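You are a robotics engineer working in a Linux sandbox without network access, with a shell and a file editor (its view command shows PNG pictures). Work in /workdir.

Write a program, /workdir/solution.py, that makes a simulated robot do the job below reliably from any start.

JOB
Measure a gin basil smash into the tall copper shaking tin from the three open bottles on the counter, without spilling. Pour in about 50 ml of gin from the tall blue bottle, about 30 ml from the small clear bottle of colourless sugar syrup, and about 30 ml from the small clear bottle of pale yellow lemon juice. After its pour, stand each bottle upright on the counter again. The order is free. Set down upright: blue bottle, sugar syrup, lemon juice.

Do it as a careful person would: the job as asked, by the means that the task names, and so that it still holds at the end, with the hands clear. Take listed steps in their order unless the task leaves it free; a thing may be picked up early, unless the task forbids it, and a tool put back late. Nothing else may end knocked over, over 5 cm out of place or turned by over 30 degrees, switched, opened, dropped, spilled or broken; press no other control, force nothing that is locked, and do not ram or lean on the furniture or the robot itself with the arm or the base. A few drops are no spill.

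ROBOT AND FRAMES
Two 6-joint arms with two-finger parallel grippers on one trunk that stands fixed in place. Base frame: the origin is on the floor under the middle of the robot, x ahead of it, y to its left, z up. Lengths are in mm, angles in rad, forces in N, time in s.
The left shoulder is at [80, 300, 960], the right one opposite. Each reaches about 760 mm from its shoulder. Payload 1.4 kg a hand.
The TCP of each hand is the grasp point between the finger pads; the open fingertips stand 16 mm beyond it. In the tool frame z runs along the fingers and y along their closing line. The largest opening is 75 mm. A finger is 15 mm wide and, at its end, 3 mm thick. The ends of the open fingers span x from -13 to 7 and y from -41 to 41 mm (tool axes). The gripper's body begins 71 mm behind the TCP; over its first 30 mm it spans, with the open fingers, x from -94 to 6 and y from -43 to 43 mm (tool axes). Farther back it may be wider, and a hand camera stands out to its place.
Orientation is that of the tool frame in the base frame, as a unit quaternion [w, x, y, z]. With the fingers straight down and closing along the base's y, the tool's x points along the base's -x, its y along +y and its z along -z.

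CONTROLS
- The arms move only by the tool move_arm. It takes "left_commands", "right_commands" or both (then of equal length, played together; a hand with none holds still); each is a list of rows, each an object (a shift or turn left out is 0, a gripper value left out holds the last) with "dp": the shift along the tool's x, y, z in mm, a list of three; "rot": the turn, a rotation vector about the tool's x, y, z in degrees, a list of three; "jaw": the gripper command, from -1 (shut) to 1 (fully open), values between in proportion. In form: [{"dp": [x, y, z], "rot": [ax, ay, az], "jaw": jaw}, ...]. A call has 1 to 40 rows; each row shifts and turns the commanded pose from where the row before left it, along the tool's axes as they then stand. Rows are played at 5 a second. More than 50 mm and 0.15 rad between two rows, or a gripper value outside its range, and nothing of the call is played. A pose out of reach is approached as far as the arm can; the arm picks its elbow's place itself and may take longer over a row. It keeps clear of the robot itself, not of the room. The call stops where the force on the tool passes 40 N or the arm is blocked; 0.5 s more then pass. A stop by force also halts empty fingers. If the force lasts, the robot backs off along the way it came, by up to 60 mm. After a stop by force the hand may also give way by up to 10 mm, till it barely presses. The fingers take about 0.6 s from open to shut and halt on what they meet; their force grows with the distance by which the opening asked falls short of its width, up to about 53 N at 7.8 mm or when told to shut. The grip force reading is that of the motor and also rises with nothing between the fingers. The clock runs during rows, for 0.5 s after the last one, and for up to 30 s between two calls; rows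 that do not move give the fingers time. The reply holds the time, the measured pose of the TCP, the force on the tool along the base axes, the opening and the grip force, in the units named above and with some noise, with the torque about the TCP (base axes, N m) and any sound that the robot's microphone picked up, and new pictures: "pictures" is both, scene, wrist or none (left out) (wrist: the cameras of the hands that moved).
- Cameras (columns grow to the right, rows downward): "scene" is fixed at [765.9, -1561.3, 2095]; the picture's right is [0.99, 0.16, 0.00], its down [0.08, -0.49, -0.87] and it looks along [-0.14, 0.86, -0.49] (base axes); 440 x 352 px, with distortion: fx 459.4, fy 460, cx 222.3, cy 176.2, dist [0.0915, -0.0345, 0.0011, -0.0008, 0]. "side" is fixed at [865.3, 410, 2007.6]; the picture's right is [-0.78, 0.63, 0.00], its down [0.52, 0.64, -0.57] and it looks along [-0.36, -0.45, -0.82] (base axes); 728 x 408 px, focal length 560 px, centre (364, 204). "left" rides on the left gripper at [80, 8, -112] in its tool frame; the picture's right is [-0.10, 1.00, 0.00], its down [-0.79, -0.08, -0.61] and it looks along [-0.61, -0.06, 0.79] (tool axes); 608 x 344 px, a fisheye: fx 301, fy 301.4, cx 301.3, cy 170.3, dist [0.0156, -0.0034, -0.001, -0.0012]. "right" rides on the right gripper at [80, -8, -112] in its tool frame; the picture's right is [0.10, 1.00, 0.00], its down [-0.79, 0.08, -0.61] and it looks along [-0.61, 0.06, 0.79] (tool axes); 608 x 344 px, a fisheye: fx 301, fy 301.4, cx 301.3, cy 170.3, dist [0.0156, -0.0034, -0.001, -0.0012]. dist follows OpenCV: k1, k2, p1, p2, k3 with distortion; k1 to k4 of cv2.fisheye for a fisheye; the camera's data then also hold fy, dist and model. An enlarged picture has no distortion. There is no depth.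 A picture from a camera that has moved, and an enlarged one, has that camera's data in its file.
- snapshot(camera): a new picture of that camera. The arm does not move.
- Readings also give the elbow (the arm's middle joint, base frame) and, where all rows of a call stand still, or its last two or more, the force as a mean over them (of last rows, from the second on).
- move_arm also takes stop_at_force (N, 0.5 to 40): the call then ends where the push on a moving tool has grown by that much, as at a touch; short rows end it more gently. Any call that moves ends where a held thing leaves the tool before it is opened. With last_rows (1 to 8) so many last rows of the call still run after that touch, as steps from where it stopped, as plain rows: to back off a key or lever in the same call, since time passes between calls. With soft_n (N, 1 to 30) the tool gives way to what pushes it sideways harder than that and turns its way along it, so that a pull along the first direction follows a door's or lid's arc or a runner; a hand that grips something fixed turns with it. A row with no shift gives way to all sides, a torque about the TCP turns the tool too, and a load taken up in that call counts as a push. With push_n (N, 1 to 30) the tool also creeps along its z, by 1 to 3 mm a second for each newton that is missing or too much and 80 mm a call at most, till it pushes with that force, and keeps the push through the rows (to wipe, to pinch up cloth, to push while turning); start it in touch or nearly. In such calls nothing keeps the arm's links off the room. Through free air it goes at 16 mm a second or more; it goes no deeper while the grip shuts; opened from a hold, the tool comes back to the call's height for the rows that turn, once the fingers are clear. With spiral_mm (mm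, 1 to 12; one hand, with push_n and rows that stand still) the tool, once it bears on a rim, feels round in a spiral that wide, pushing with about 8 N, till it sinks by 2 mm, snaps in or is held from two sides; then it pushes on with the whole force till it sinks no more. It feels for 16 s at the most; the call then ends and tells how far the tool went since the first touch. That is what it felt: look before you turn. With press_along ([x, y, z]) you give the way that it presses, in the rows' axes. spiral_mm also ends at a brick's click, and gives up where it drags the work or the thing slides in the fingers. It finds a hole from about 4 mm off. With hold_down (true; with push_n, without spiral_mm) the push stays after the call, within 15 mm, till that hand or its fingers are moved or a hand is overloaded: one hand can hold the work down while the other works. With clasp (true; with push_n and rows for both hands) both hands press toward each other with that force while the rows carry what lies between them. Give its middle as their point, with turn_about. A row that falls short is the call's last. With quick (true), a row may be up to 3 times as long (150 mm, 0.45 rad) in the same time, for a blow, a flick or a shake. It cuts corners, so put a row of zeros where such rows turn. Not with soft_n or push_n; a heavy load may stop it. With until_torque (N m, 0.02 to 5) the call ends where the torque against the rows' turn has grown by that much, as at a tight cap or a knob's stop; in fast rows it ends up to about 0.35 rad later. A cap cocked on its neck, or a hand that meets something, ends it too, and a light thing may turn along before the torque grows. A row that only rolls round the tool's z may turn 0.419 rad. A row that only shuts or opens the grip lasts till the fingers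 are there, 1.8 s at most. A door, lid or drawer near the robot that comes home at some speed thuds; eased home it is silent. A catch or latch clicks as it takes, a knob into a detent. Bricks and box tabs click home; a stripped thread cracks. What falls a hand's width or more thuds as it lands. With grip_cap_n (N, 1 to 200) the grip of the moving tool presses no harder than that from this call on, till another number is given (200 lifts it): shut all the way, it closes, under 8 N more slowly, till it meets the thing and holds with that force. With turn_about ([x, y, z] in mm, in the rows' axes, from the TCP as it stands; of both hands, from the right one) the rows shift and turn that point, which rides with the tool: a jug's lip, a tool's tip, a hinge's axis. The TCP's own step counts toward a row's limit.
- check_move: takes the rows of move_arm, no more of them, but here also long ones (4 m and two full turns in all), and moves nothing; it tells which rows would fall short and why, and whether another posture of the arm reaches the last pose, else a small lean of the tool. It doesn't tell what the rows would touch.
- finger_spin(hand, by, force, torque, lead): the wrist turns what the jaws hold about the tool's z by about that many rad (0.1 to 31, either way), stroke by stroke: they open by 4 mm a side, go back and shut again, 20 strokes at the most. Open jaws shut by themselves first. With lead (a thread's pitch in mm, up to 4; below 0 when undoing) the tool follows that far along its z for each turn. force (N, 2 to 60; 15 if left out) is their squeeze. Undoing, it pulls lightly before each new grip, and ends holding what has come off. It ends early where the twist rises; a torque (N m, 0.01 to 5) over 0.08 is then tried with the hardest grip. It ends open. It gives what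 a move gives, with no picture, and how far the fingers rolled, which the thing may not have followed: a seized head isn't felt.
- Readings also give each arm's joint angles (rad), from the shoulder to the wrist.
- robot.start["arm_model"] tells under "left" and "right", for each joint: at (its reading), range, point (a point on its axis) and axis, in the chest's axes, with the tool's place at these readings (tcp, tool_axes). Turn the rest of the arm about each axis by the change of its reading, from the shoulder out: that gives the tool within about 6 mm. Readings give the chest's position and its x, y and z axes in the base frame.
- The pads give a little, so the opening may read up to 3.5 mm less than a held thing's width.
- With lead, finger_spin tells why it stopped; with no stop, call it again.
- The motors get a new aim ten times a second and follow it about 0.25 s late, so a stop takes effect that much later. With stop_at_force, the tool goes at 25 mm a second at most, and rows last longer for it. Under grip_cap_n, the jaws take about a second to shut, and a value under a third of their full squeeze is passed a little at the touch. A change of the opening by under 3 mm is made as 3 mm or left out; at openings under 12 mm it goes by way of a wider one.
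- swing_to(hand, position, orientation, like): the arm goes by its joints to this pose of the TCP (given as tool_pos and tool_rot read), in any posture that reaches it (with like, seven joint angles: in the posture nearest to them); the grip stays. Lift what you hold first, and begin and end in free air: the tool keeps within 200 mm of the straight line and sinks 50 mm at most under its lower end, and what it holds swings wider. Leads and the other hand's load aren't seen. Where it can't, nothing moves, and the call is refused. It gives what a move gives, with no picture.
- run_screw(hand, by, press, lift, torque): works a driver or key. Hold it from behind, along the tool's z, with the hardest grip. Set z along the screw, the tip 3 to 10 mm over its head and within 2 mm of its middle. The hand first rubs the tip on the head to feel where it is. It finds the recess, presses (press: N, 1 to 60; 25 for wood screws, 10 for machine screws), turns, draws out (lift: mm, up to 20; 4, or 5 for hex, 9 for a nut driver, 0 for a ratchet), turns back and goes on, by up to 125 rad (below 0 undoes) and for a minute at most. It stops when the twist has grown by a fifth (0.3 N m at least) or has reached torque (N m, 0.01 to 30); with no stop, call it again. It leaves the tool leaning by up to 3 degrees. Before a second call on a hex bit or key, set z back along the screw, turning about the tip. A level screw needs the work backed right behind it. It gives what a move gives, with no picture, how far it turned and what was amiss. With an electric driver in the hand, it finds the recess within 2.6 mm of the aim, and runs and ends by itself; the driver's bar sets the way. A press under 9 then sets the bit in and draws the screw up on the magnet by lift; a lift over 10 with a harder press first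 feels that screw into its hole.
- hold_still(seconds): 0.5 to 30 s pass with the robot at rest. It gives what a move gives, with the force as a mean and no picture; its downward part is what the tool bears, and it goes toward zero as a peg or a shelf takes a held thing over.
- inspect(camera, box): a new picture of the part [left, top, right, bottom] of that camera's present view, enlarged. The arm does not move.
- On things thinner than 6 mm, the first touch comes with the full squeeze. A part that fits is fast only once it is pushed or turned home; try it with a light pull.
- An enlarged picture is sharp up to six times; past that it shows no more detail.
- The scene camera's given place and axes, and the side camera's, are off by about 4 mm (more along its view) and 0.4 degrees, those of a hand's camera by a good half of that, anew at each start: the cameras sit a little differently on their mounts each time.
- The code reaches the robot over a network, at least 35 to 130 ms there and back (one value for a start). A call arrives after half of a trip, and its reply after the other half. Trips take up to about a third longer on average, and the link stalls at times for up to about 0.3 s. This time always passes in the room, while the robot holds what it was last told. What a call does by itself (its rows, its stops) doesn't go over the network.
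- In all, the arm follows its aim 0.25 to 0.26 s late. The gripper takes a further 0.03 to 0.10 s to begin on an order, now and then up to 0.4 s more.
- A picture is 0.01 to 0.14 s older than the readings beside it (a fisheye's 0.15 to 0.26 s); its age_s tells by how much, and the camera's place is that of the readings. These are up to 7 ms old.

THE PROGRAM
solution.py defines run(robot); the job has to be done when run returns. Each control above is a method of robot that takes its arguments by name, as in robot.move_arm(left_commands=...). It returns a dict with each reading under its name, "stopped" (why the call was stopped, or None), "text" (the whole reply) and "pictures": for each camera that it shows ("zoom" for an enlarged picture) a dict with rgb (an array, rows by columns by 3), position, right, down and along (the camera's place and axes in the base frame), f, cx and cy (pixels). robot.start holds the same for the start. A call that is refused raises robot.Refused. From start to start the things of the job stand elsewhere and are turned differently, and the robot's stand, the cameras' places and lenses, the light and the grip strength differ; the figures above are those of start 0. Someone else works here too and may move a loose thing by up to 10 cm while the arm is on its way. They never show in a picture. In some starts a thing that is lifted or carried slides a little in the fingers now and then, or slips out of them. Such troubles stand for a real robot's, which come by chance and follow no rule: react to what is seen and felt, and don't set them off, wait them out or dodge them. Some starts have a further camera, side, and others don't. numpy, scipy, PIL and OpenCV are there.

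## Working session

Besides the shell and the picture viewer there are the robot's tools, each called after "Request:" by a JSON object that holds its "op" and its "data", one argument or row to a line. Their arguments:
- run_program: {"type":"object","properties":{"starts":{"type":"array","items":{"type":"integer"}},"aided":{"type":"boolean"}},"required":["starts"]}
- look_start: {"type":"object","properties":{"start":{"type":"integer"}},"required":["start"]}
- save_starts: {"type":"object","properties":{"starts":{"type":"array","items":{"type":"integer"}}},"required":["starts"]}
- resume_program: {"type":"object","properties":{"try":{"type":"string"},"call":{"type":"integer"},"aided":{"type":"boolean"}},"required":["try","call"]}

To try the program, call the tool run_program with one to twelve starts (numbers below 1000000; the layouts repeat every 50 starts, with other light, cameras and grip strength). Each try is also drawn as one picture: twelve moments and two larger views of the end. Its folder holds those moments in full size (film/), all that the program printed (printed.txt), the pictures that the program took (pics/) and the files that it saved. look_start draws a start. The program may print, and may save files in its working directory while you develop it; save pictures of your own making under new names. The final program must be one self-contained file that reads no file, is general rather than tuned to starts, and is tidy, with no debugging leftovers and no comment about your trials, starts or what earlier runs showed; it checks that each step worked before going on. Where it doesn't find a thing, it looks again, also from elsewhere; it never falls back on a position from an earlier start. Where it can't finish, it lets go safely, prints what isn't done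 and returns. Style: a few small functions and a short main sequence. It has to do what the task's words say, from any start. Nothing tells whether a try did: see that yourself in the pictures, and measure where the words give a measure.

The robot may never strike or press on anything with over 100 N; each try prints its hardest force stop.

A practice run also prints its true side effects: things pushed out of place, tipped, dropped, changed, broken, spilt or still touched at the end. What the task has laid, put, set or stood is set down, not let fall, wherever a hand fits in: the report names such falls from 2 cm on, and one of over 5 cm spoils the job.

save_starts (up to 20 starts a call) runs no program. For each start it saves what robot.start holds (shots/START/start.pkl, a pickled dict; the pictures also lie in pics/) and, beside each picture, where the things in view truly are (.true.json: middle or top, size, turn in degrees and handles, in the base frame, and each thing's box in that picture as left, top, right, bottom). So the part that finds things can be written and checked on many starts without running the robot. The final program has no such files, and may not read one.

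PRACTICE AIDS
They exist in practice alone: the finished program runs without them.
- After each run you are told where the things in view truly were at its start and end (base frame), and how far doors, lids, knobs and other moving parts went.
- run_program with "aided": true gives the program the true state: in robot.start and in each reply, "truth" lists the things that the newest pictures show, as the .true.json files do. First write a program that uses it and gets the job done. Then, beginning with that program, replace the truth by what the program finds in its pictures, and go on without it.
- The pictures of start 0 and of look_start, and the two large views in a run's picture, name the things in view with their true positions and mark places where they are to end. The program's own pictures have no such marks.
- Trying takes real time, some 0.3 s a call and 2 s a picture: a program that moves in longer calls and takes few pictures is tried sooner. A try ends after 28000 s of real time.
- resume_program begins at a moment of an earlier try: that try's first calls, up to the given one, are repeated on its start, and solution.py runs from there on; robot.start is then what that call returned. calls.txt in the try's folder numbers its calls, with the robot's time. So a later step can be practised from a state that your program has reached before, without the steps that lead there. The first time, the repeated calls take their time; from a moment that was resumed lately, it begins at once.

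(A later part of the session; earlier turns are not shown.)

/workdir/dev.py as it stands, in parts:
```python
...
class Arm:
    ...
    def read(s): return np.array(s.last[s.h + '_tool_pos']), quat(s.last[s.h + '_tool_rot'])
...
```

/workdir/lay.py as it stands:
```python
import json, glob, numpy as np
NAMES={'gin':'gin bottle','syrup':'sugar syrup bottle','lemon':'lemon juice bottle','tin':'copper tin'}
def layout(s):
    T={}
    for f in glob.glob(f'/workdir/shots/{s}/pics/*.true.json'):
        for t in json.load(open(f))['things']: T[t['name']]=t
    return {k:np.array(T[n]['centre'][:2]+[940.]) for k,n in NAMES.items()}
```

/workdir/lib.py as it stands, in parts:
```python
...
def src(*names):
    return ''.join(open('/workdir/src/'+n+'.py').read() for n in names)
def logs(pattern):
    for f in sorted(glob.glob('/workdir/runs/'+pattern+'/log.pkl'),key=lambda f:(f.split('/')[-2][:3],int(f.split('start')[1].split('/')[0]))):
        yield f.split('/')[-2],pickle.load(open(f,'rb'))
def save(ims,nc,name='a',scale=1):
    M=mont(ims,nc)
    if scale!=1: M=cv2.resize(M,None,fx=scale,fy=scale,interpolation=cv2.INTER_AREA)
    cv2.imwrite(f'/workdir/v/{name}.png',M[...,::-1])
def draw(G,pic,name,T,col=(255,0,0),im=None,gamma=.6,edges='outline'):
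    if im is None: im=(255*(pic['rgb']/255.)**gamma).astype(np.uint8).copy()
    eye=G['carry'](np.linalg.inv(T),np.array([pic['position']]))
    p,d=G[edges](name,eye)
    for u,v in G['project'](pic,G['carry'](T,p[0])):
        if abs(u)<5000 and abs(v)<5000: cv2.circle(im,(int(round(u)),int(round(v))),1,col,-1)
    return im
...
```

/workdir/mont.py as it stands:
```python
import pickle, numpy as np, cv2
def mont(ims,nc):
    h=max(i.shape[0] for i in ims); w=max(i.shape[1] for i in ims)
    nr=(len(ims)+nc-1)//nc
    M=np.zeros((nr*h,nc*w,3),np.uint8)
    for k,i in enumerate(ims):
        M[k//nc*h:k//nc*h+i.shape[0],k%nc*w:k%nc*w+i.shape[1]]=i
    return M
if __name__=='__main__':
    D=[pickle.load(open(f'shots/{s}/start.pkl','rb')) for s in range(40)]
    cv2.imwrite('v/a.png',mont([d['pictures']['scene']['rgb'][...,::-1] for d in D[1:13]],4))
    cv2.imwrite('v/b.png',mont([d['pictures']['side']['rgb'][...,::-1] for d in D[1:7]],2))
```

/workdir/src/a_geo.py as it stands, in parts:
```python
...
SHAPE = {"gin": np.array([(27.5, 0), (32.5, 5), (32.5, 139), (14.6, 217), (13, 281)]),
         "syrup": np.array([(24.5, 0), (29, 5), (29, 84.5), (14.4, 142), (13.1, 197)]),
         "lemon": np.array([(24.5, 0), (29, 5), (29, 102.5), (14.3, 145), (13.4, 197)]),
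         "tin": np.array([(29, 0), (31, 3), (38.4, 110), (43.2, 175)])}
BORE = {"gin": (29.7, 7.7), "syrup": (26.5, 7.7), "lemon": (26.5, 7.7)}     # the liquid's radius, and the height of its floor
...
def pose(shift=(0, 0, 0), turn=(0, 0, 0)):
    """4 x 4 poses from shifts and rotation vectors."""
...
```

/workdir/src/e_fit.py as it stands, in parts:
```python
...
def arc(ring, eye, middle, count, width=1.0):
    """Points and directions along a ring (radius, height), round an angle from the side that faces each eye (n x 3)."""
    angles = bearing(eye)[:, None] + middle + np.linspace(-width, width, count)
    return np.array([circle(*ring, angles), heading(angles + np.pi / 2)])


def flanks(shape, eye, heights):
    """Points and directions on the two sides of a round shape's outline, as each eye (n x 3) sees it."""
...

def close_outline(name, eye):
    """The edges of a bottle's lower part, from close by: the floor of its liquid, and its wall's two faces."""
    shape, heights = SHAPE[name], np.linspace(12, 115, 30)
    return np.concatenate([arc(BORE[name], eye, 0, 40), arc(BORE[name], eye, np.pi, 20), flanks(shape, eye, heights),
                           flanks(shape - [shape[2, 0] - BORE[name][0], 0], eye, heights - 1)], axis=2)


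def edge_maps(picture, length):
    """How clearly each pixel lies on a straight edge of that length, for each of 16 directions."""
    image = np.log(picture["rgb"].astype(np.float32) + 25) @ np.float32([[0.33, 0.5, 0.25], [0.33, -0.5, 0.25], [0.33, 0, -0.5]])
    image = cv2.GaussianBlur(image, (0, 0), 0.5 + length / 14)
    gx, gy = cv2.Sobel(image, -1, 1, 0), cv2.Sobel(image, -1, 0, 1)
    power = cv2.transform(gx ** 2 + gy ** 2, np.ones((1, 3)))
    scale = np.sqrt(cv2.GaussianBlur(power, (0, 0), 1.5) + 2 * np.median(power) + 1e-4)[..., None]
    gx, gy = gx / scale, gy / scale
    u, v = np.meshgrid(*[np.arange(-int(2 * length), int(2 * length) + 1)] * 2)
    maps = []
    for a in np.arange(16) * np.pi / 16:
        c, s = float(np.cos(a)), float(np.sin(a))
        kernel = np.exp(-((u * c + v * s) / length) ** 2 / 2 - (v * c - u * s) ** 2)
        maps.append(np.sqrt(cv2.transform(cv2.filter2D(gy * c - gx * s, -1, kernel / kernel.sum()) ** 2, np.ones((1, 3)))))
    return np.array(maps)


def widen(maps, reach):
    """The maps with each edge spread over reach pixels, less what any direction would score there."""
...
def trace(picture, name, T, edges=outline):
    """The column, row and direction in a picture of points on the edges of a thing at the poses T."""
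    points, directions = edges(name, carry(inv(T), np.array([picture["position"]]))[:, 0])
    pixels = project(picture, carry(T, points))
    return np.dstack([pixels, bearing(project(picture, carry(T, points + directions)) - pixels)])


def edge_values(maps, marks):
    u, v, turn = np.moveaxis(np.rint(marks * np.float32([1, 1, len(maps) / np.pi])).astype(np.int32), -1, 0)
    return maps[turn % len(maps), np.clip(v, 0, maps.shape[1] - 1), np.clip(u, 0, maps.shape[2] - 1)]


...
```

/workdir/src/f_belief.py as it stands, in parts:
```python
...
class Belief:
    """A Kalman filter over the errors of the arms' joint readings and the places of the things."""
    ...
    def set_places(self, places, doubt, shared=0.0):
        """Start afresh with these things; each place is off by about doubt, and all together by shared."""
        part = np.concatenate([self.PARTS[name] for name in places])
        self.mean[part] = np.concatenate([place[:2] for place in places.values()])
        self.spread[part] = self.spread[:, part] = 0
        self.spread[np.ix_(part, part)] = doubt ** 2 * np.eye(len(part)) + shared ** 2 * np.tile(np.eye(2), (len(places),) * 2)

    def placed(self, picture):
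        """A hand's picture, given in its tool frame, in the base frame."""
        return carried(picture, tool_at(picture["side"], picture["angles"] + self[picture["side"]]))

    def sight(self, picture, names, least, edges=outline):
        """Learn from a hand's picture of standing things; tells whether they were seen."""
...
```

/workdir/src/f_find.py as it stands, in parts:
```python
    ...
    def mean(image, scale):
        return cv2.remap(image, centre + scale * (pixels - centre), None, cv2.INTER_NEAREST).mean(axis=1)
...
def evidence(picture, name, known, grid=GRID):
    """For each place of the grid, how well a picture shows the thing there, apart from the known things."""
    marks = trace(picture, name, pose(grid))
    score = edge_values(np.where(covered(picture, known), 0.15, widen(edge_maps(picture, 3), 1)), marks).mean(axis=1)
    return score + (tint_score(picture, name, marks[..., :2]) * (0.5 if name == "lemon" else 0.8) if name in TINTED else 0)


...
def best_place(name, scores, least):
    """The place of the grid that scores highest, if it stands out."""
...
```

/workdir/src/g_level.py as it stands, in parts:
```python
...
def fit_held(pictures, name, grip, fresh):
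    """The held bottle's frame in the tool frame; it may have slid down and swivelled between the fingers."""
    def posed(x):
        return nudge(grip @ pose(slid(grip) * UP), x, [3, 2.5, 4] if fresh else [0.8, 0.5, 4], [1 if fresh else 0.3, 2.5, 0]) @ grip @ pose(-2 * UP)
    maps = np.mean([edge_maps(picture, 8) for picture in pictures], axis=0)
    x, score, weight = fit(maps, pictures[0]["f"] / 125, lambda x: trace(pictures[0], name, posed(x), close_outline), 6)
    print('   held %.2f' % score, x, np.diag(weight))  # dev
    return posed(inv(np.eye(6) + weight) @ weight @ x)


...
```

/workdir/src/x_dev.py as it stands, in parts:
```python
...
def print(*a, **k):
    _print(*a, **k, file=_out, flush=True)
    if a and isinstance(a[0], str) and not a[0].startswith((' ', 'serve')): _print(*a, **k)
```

```bash
cd /workdir; cat > t10.py <<'E'
from lib import *
import time
from lay import layout
exec(src('a_geo','b_plan','d_cam','e_fit','f_belief','f_find'))
ims=[]
for n,L in logs('038*'):
    P=layout(int(n.split('start')[1]))
    for e in [e for e in L if e['tag']=='survey'][:1]:
        t=time.time()
        seen={k:best_place(k,evidence(e['pic'][0],k,{}),.7) for k in ('gin','tin')}
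        print(n,{k:seen[k]-P[k] for k in seen},time.time()-t)
        b=Belief(); b.set_places(seen,3,18)
        for p in e['pictures']:
            t=time.time();b.sight(p,['gin','tin'],.2); print({k:b[k]-P[k][:2] for k in seen},np.degrees(b.mean[:12]),time.time()-t)
        b=Belief(); b.set_places({k:P[k] for k in seen},.5,0)
        for p in e['pictures']:
            b.sight(p,['gin','tin'],.2); print(np.degrees(b.mean[:12]))
        if n.endswith('5'):
          for p in e['pictures']:
            q=b.placed(p); im=None
            for k in P: im=draw(globals(),q,k,pose(P[k]),im=im)
            ims.append(im)
save(ims,2,scale=1.3)
E
python3 t10.py
```

```text
  find gin 1.02 0.77
  find tin 1.04 0.86
038_start5 {'gin': array([-7.,  9.,  0.]), 'tin': array([-6., 11.,  0.])} 3.4651052951812744
   sight left ['gin', 'tin'] 0.24 |x| 3.5
{'gin': array([15.4, 34.7]), 'tin': array([12.7, 29.8])} [ 0.3 -0.2 -0.1 -0.1 -3.2 -1.8  0.   0.   0.   0.   0.   0. ] 1.2398786544799805
   sight left ['gin', 'tin'] 0.32 |x| 3.1
{'gin': array([ 2.2, 30.8]), 'tin': array([-3.2, 22.5])} [ 1.1 -1.2 -0.7  1.6 -1.1 -1.1  0.   0.  -0.   0.  -0.   0. ] 1.3290989398956299
   sight right ['gin', 'tin'] 0.38 |x| 2.4
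{'gin': array([ 6.3, 29.2]), 'tin': array([-0.1, 22.6])} [ 1.  -1.  -0.7  1.4 -1.1 -1.4  0.5 -0.6 -0.4 -2.  -2.5 -1.5] 1.2823753356933594
   sight right ['gin', 'tin'] 0.31 |x| 2.8
{'gin': array([11.7, 27.3]), 'tin': array([ 6.4, 21.1])} [ 1.  -0.9 -0.8  1.  -1.1 -1.7  1.3 -0.5  0.1 -2.8 -1.1 -1.6] 1.2714769840240479
   sight left ['gin', 'tin'] 0.20 |x| 1.1
[-0.2 -0.1  0.   1.   0.3  2.   0.   0.   0.   0.   0.   0. ]
   sight left ['gin', 'tin'] 0.29 |x| 1.1
[ 0.  -0.2 -0.   1.1  0.5  2.2  0.   0.  -0.   0.  -0.  -0. ]
   sight right ['gin', 'tin'] 0.40 |x| 2.0
[ 0.  -0.2 -0.   1.1  0.5  2.2  0.3 -1.1 -0.5 -0.9 -0.6 -2.2]
   sight right ['gin', 'tin'] 0.28 |x| 1.5
[ 0.  -0.2 -0.   1.1  0.5  2.2  0.6 -1.1 -0.3 -1.3 -0.1 -2.3]
  find gin 1.07 0.78
  find tin 1.27 0.88
038_start9 {'gin': array([-1.,  0.,  0.]), 'tin': array([-1.,  4.,  0.])} 3.3332669734954834
   sight left ['gin', 'tin'] 0.35 |x| 1.4
{'gin': array([10.5,  6.8]), 'tin': array([9.1, 9.6])} [-0.  -0.4 -0.2 -1.6 -0.2 -0.1  0.   0.   0.   0.   0.   0. ] 1.2512900829315186
   sight left ['gin', 'tin'] 0.32 |x| 1.7
{'gin': array([9.7, 0.7]), 'tin': array([7. , 0.9])} [ 0.5 -0.2 -0.3 -1.8  1.   0.7 -0.  -0.  -0.  -0.   0.   0. ] 1.2088217735290527
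   sight right ['gin', 'tin'] 0.33 |x| 1.7
{'gin': array([8.4, 0.4]), 'tin': array([ 6.4, -0.7])} [ 0.5 -0.3 -0.3 -1.7  1.   0.8  0.   0.3  0.2  0.8  1.2 -3.2] 1.281083106994629
   sight right ['gin', 'tin'] 0.37 |x| 2.5
{'gin': array([ 4.5, -2.1]), 'tin': array([ 2.6, -5.1])} [ 0.2 -0.5 -0.2 -1.5  1.1  1.  -0.2  0.1 -0.1  1.6  0.8 -2.5] 1.1438250541687012
   sight left ['gin', 'tin'] 0.34 |x| 1.8
[-0.2 -0.8 -0.3 -1.   0.7 -0.6  0.   0.   0.   0.   0.   0. ]
   sight left ['gin', 'tin'] 0.31 |x| 3.2
[ 0.3 -1.2 -0.1 -1.   0.9  0.1  0.   0.   0.   0.   0.  -0. ]
   sight right ['gin', 'tin'] 0.33 |x| 1.7
[ 0.3 -1.2 -0.1 -1.1  0.9  0.1  0.1 -0.3  0.   1.7  1.1 -3.4]
   sight right ['gin', 'tin'] 0.37 |x| 1.9
[ 0.3 -1.2 -0.1 -1.   0.9  0.2  0.1 -0.1 -0.1  1.8  0.7 -2.7]
```

View /workdir/v/a.png

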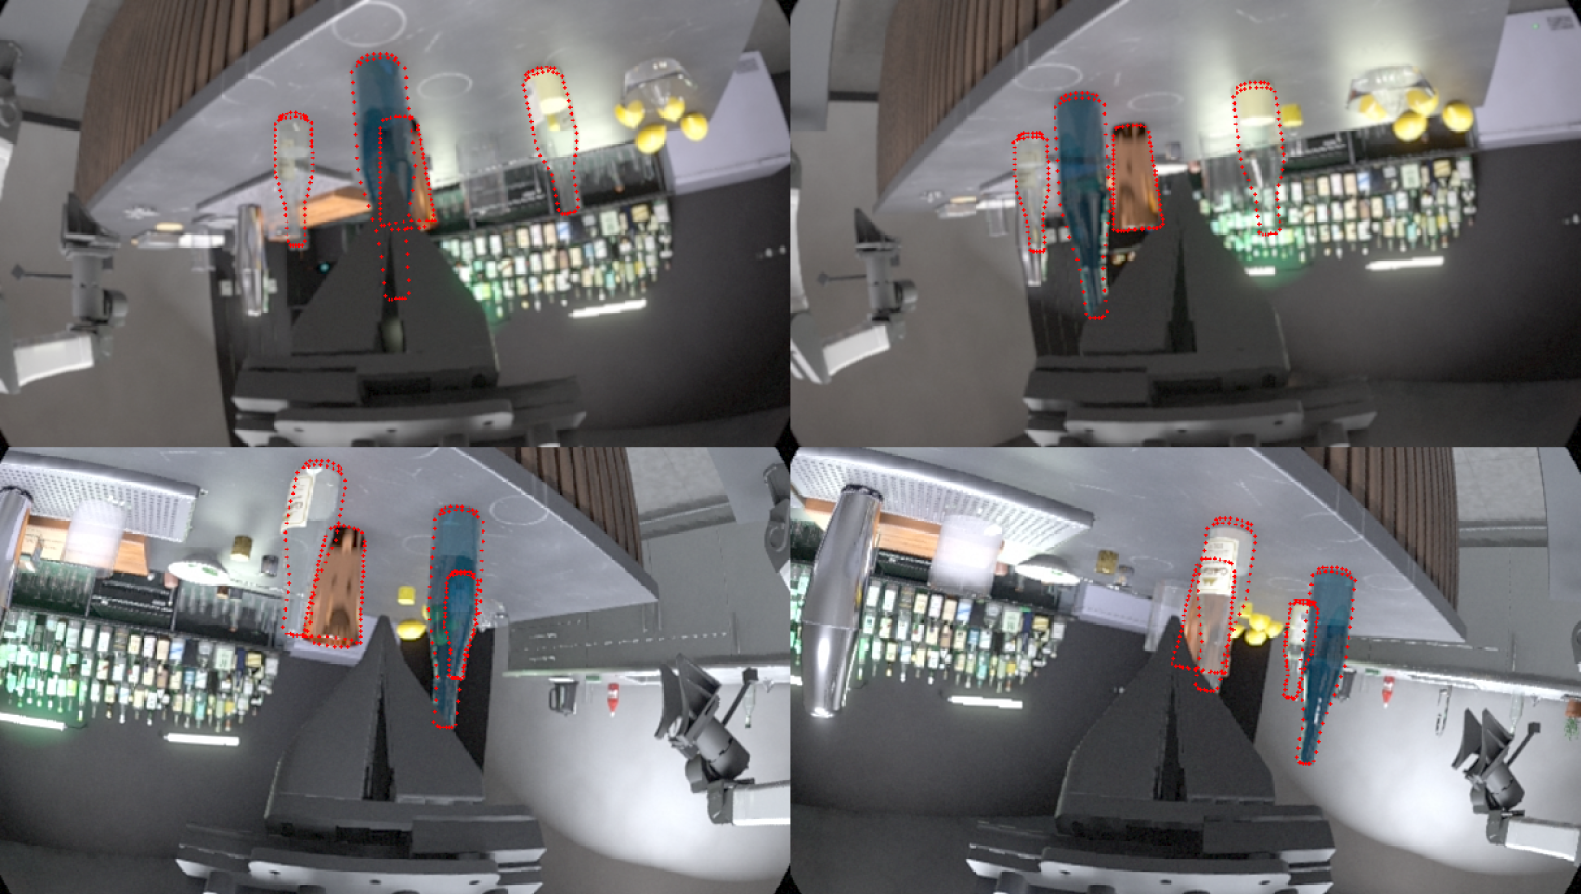

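```bash
cd /workdir; grep -n ' 49[0-9]\.\| 50[0-9]\.' runs/038_start5/calls.txt | cut -c1-220 | head; cat > t9.py <<'E'
from lib import *
G={}; exec(src('a_geo','b_plan','d_cam','e_fit'),G)
ims=[]
for n,L in logs('038_*'):
    E=[e for e in L if e['tag']=='level' and e['name']=='lemon']
    for e in (E[:4] if n.endswith('5') else [E[0],E[5]]):
        print(n,e['level'])
        for p in e['pictures']:
            ims.append(draw(G,p,e['name'],e['grip'],edges='close_outline',gamma=.7)[:,90:-90])
save(ims,6,scale=.62)
E
python3 t9.py
```

```text
204:204 501.5 s move_arm
205:205 503.4 s move_arm
206:206 505.0 s hold_still
207:207 505.9 s swing_to
208:208 507.3 s move_arm
209:209 509.0 s move_arm
038_start5 61.59999999999983
038_start5 55.799999999999855
038_start5 58.19999999999985
038_start5 59.399999999999835
038_start9 49.99999999999987
038_start9 35.799999999999926
```

View /workdir/v/a.png

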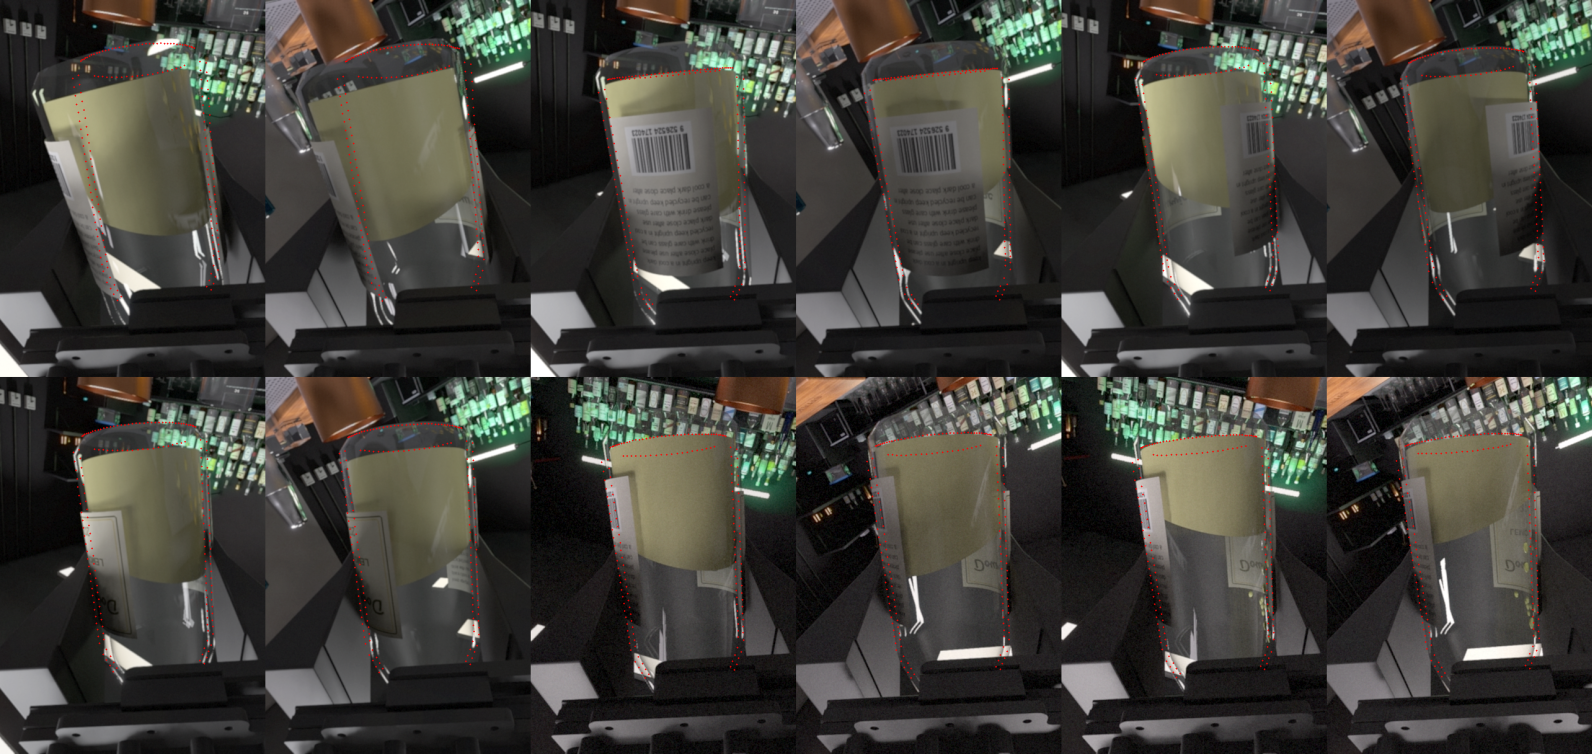

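```bash
cd /workdir; python3 - <<'E'
def sub(f,a,b):
    s=open('src/'+f).read(); assert a in s,(f,a); open('src/'+f,'w').write(s.replace(a,b))
s=open('src/e_fit.py').read()
a=s.index('def close_outline'); b=s.index('def edge_maps')
s=s[:a]+'''def close_outline(name, eye):
    """The edges of a bottle's lower part, from close by: its base and sides, and the floor and sides of its liquid."""
    shape, floor = SHAPE[name], BORE[name]
    return np.concatenate([arc(shape[0], eye, 0, 16), flanks(shape, eye, np.linspace(3, 120, 30)),
                           arc(floor, eye, 0, 40), arc(floor, eye, 0 if name == "lemon" else np.pi, 20),
                           flanks(shape - [shape[2, 0] - floor[0], 0], eye, np.linspace(10, 48, 16))], axis=2)


'''+s[b:]
open('src/e_fit.py','w').write(s)
E
cat > t9.py <<'E'
from lib import *
from multiprocessing import Pool
cv2.setNumThreads(1)
exec(src('a_geo','b_plan','d_cam','e_fit','g_level'))
def job(a):
    n,e=a
    g=fit_held(e['pictures'],e['name'],e['before'],True)
    im=draw(globals(),e['pictures'][1],e['name'],g,edges='close_outline',gamma=.7)[:450,110:-110].copy()
    cv2.putText(im,n[4:]+' %.1f %.1f %.1f'%tuple(inv(g)[:3,3]),(5,440),0,.7,(255,255,0),2)
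    return im
J=[(n,e) for n,L in logs('038_*') for e in L if e['tag']=='level' and e['fresh']]
save(Pool(2).map(job,J),6,scale=.68)
E
python3 t9.py
```

```text
   held 0.48 [ 2.  -1.  -0.4  1.5 -0.3  0. ] [  6.2  40.8 102.1   1.8   4.2   0. ]
   held 0.45 [-0.5 -1.2 -1.1 -0.6 -0.1  0. ] [  6.7  32.9 119.9   1.3   3.7   0. ]
   held 0.54 [ 0.5  0.3  1.6 -0.7  0.   0. ] [  5.3  35.4 151.5   1.6   4.9   0. ]
   held 0.51 [ 1.7 -0.1  1.5 -0.7 -0.2  0. ] [  4.8  32.2 157.2   1.6   4.5   0. ]
   held 0.32 [ 0.8  0.2  0.6 -0.4 -0.1  0. ] [ 4.  30.  89.7  1.4  2.5  0. ]
```

View /workdir/v/a.png

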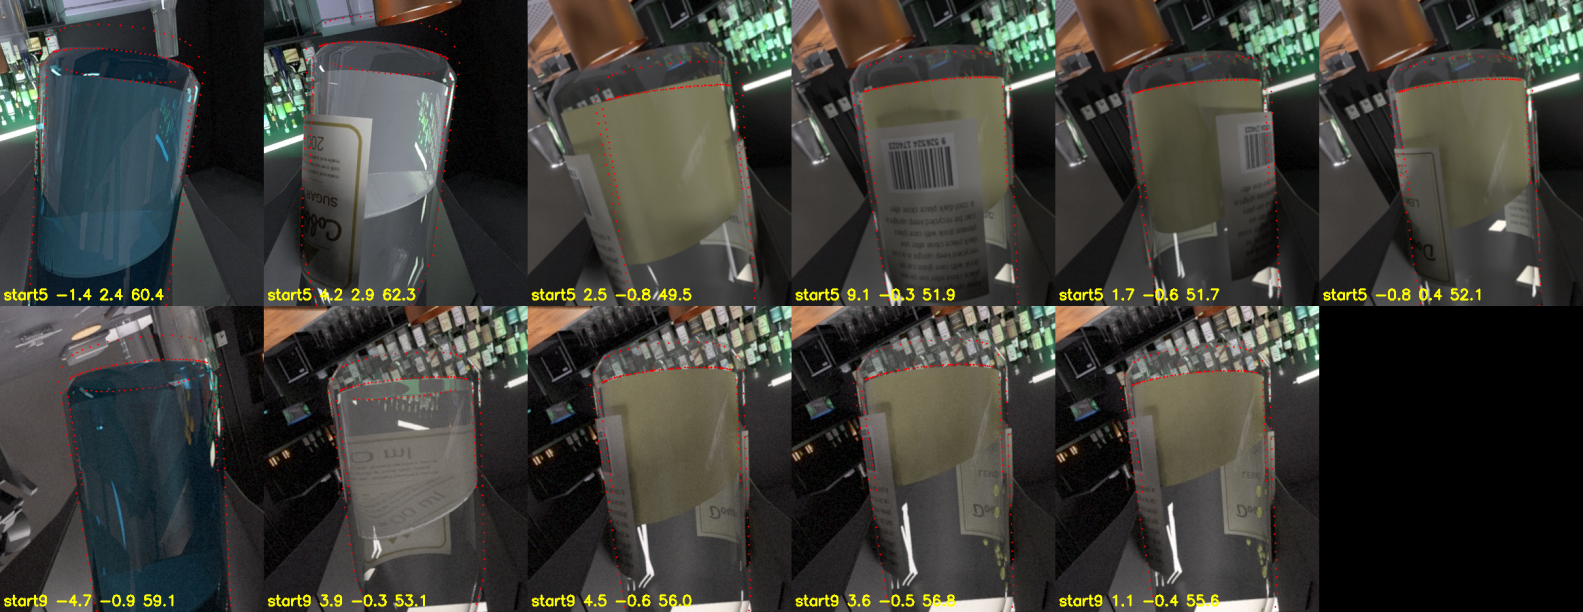

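```bash
cd /workdir; python3 - <<'E'
s=open('src/e_fit.py').read()
a=s.index('def close_outline'); b=s.index('def edge_maps')
s=s[:a]+'''def close_outline(name, eye):
    """The edges of a bottle's lower part, from close by: its base and sides, and the floor and sides of its liquid."""
    shape, floor = SHAPE[name], BORE[name]
    return np.concatenate([arc(shape[0], eye, 0, 24), flanks(shape, eye, np.r_[2, 2.5, 3, np.linspace(8, 120, 24)]), arc(floor, eye, 0, 40, 1.2),
                           flanks(shape - [shape[2, 0] - floor[0], 0], eye, np.linspace(10, 48, 16))], axis=2)


'''+s[b:]
open('src/e_fit.py','w').write(s)
E
sed -i 's/gamma=.7)\[:450,110:-110\]/gamma=.5)[20:400,110:-110]/; s/(5,440)/(5,370)/; s/,6,scale=.68)/,4,scale=1)/' t9.py; python3 t9.py > /dev/null
```

```text
(no output)
```

View /workdir/v/a.png

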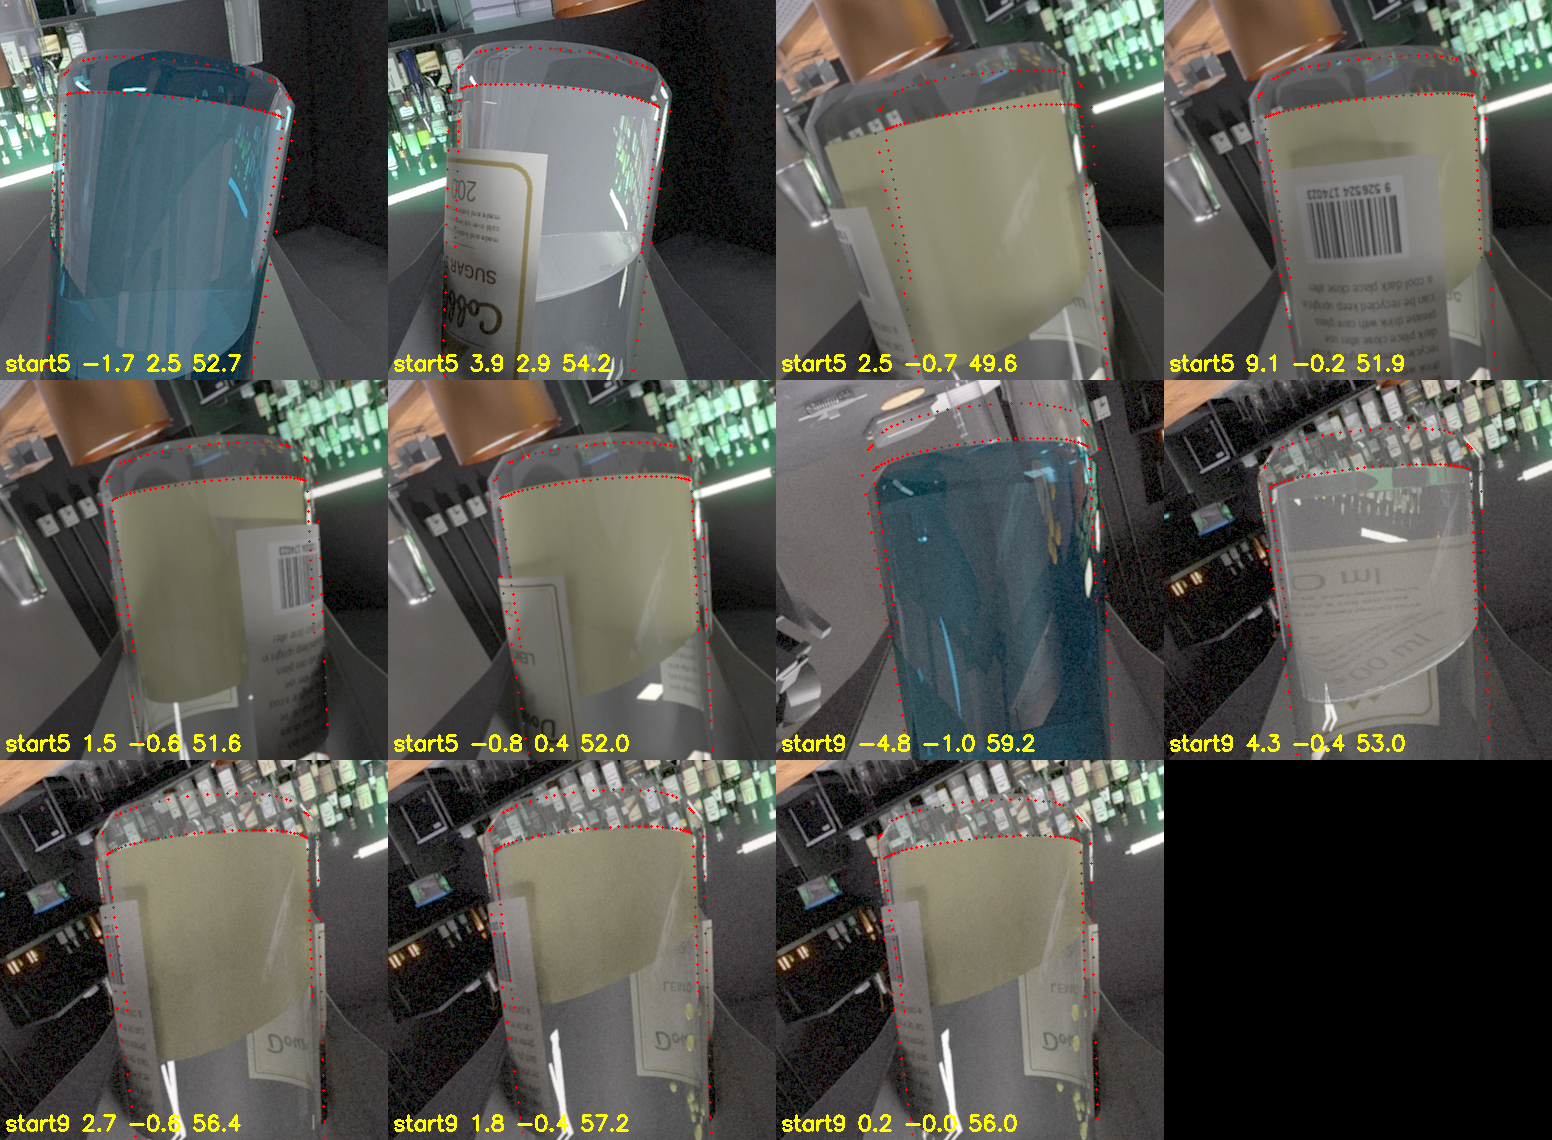

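```bash
cd /workdir; sed -i 's/arc(shape\[0\], eye, 0, 24), flanks/arc(shape[0], eye, 0, 32, 1.2), flanks/; s/arc(floor, eye, 0, 40, 1.2)/arc(floor, eye, 0, 32, 1.2)/' src/e_fit.py; cat > t11.py <<'E'
from lib import *
from multiprocessing import Pool
cv2.setNumThreads(1)
exec(src('a_geo','b_plan','d_cam','e_fit','g_level').replace("print('   held","(lambda *a:0)('"))
def job(a):
    n,e=a; name=e['name']; p=e['pictures'][0]
    g=fit_held(e['pictures'],name,e['before'],True)
    maps=widen(np.mean([edge_maps(q,8) for q in e['pictures']],axis=0),0)
    def sc(edges): return edge_values(maps,trace(p,name,g[None],edges)).mean()
    hs=np.arange(-4,14,.5); rs=np.arange(-5,3.1,.5); R=SHAPE[name][2,0]
    A=[sc(lambda n,eye:arc((np.interp(h,[0,7.7],[SHAPE[n][0,0],BORE[n][0]]),h),eye,0,32,1.2)) for h in hs]
    B=[sc(lambda n,eye:flanks(SHAPE[n]+[r,0],eye,np.linspace(10,45,20))) for r in rs]
    return name,inv(g)[:3,3],A,B,n
J=[(n,e) for n,L in logs('03[68]_*') for e in L if e['tag']=='level' and e.get('fresh')]
R=Pool(2).map(job,J)
print('h',np.arange(-4,14,.5)); print('r',np.arange(-5,3.1,.5))
for name,t,A,B,n in sorted(R,key=lambda r:r[0]): print(name,n[4:],t,''.join('%d'%min(9,max(0,10*a)) for a in A),''.join('%d'%min(9,max(0,10*a)) for a in B))
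E
python3 t11.py
```

```text
h [-4.  -3.5 -3.  -2.5 -2.  -1.5 -1.  -0.5  0.   0.5  1.   1.5  2.   2.5  3.   3.5  4.   4.5  5.   5.5  6.   6.5  7.   7.5  8.   8.5  9.   9.5 10.  10.5 11.  11.5 12.  12.5 13.  13.5]
r [-5.  -4.5 -4.  -3.5 -3.  -2.5 -2.  -1.5 -1.  -0.5  0.   0.5  1.   1.5  2.   2.5  3. ]
gin start5 [-1.5  2.5 53.7] 000000005321111100000000002100000000 33456434344100000
gin start9 [-4.4 -1.2 52.3] 000000005400110000000000002100000000 23244334352000000
lemon start5 [ 1.   0.  54.9] 000010112200000001000000000100000110 11111112111110000
lemon start5 [ 9.1 -0.3 52. ] 000014121000000000000004500000000000 11221562014620000
lemon start5 [ 1.6 -0.6 51.5] 000004402210000000000005400000000000 12103432116510000
lemon start5 [-0.9  0.4 52. ] 000024212210000000000015400000000000 02213333144313200
lemon start9 [ 4.6 -0.6 56.2] 000001000000000000000001100000000000 01122331223221000
lemon start9 [ 3.  -0.1 57.4] 000000000000000000000001100000000000 01131331134202100
lemon start9 [ 0.2 -0.  56. ] 000000000000000000000001200000000000 11221321233112100
syrup start5 [ 3.9  2.9 54.3] 000003611000000000000003400000000000 11113423225500000
syrup start9 [ 4.3 -0.4 53.1] 000000000000000000000000200000010000 01124532223100000
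```

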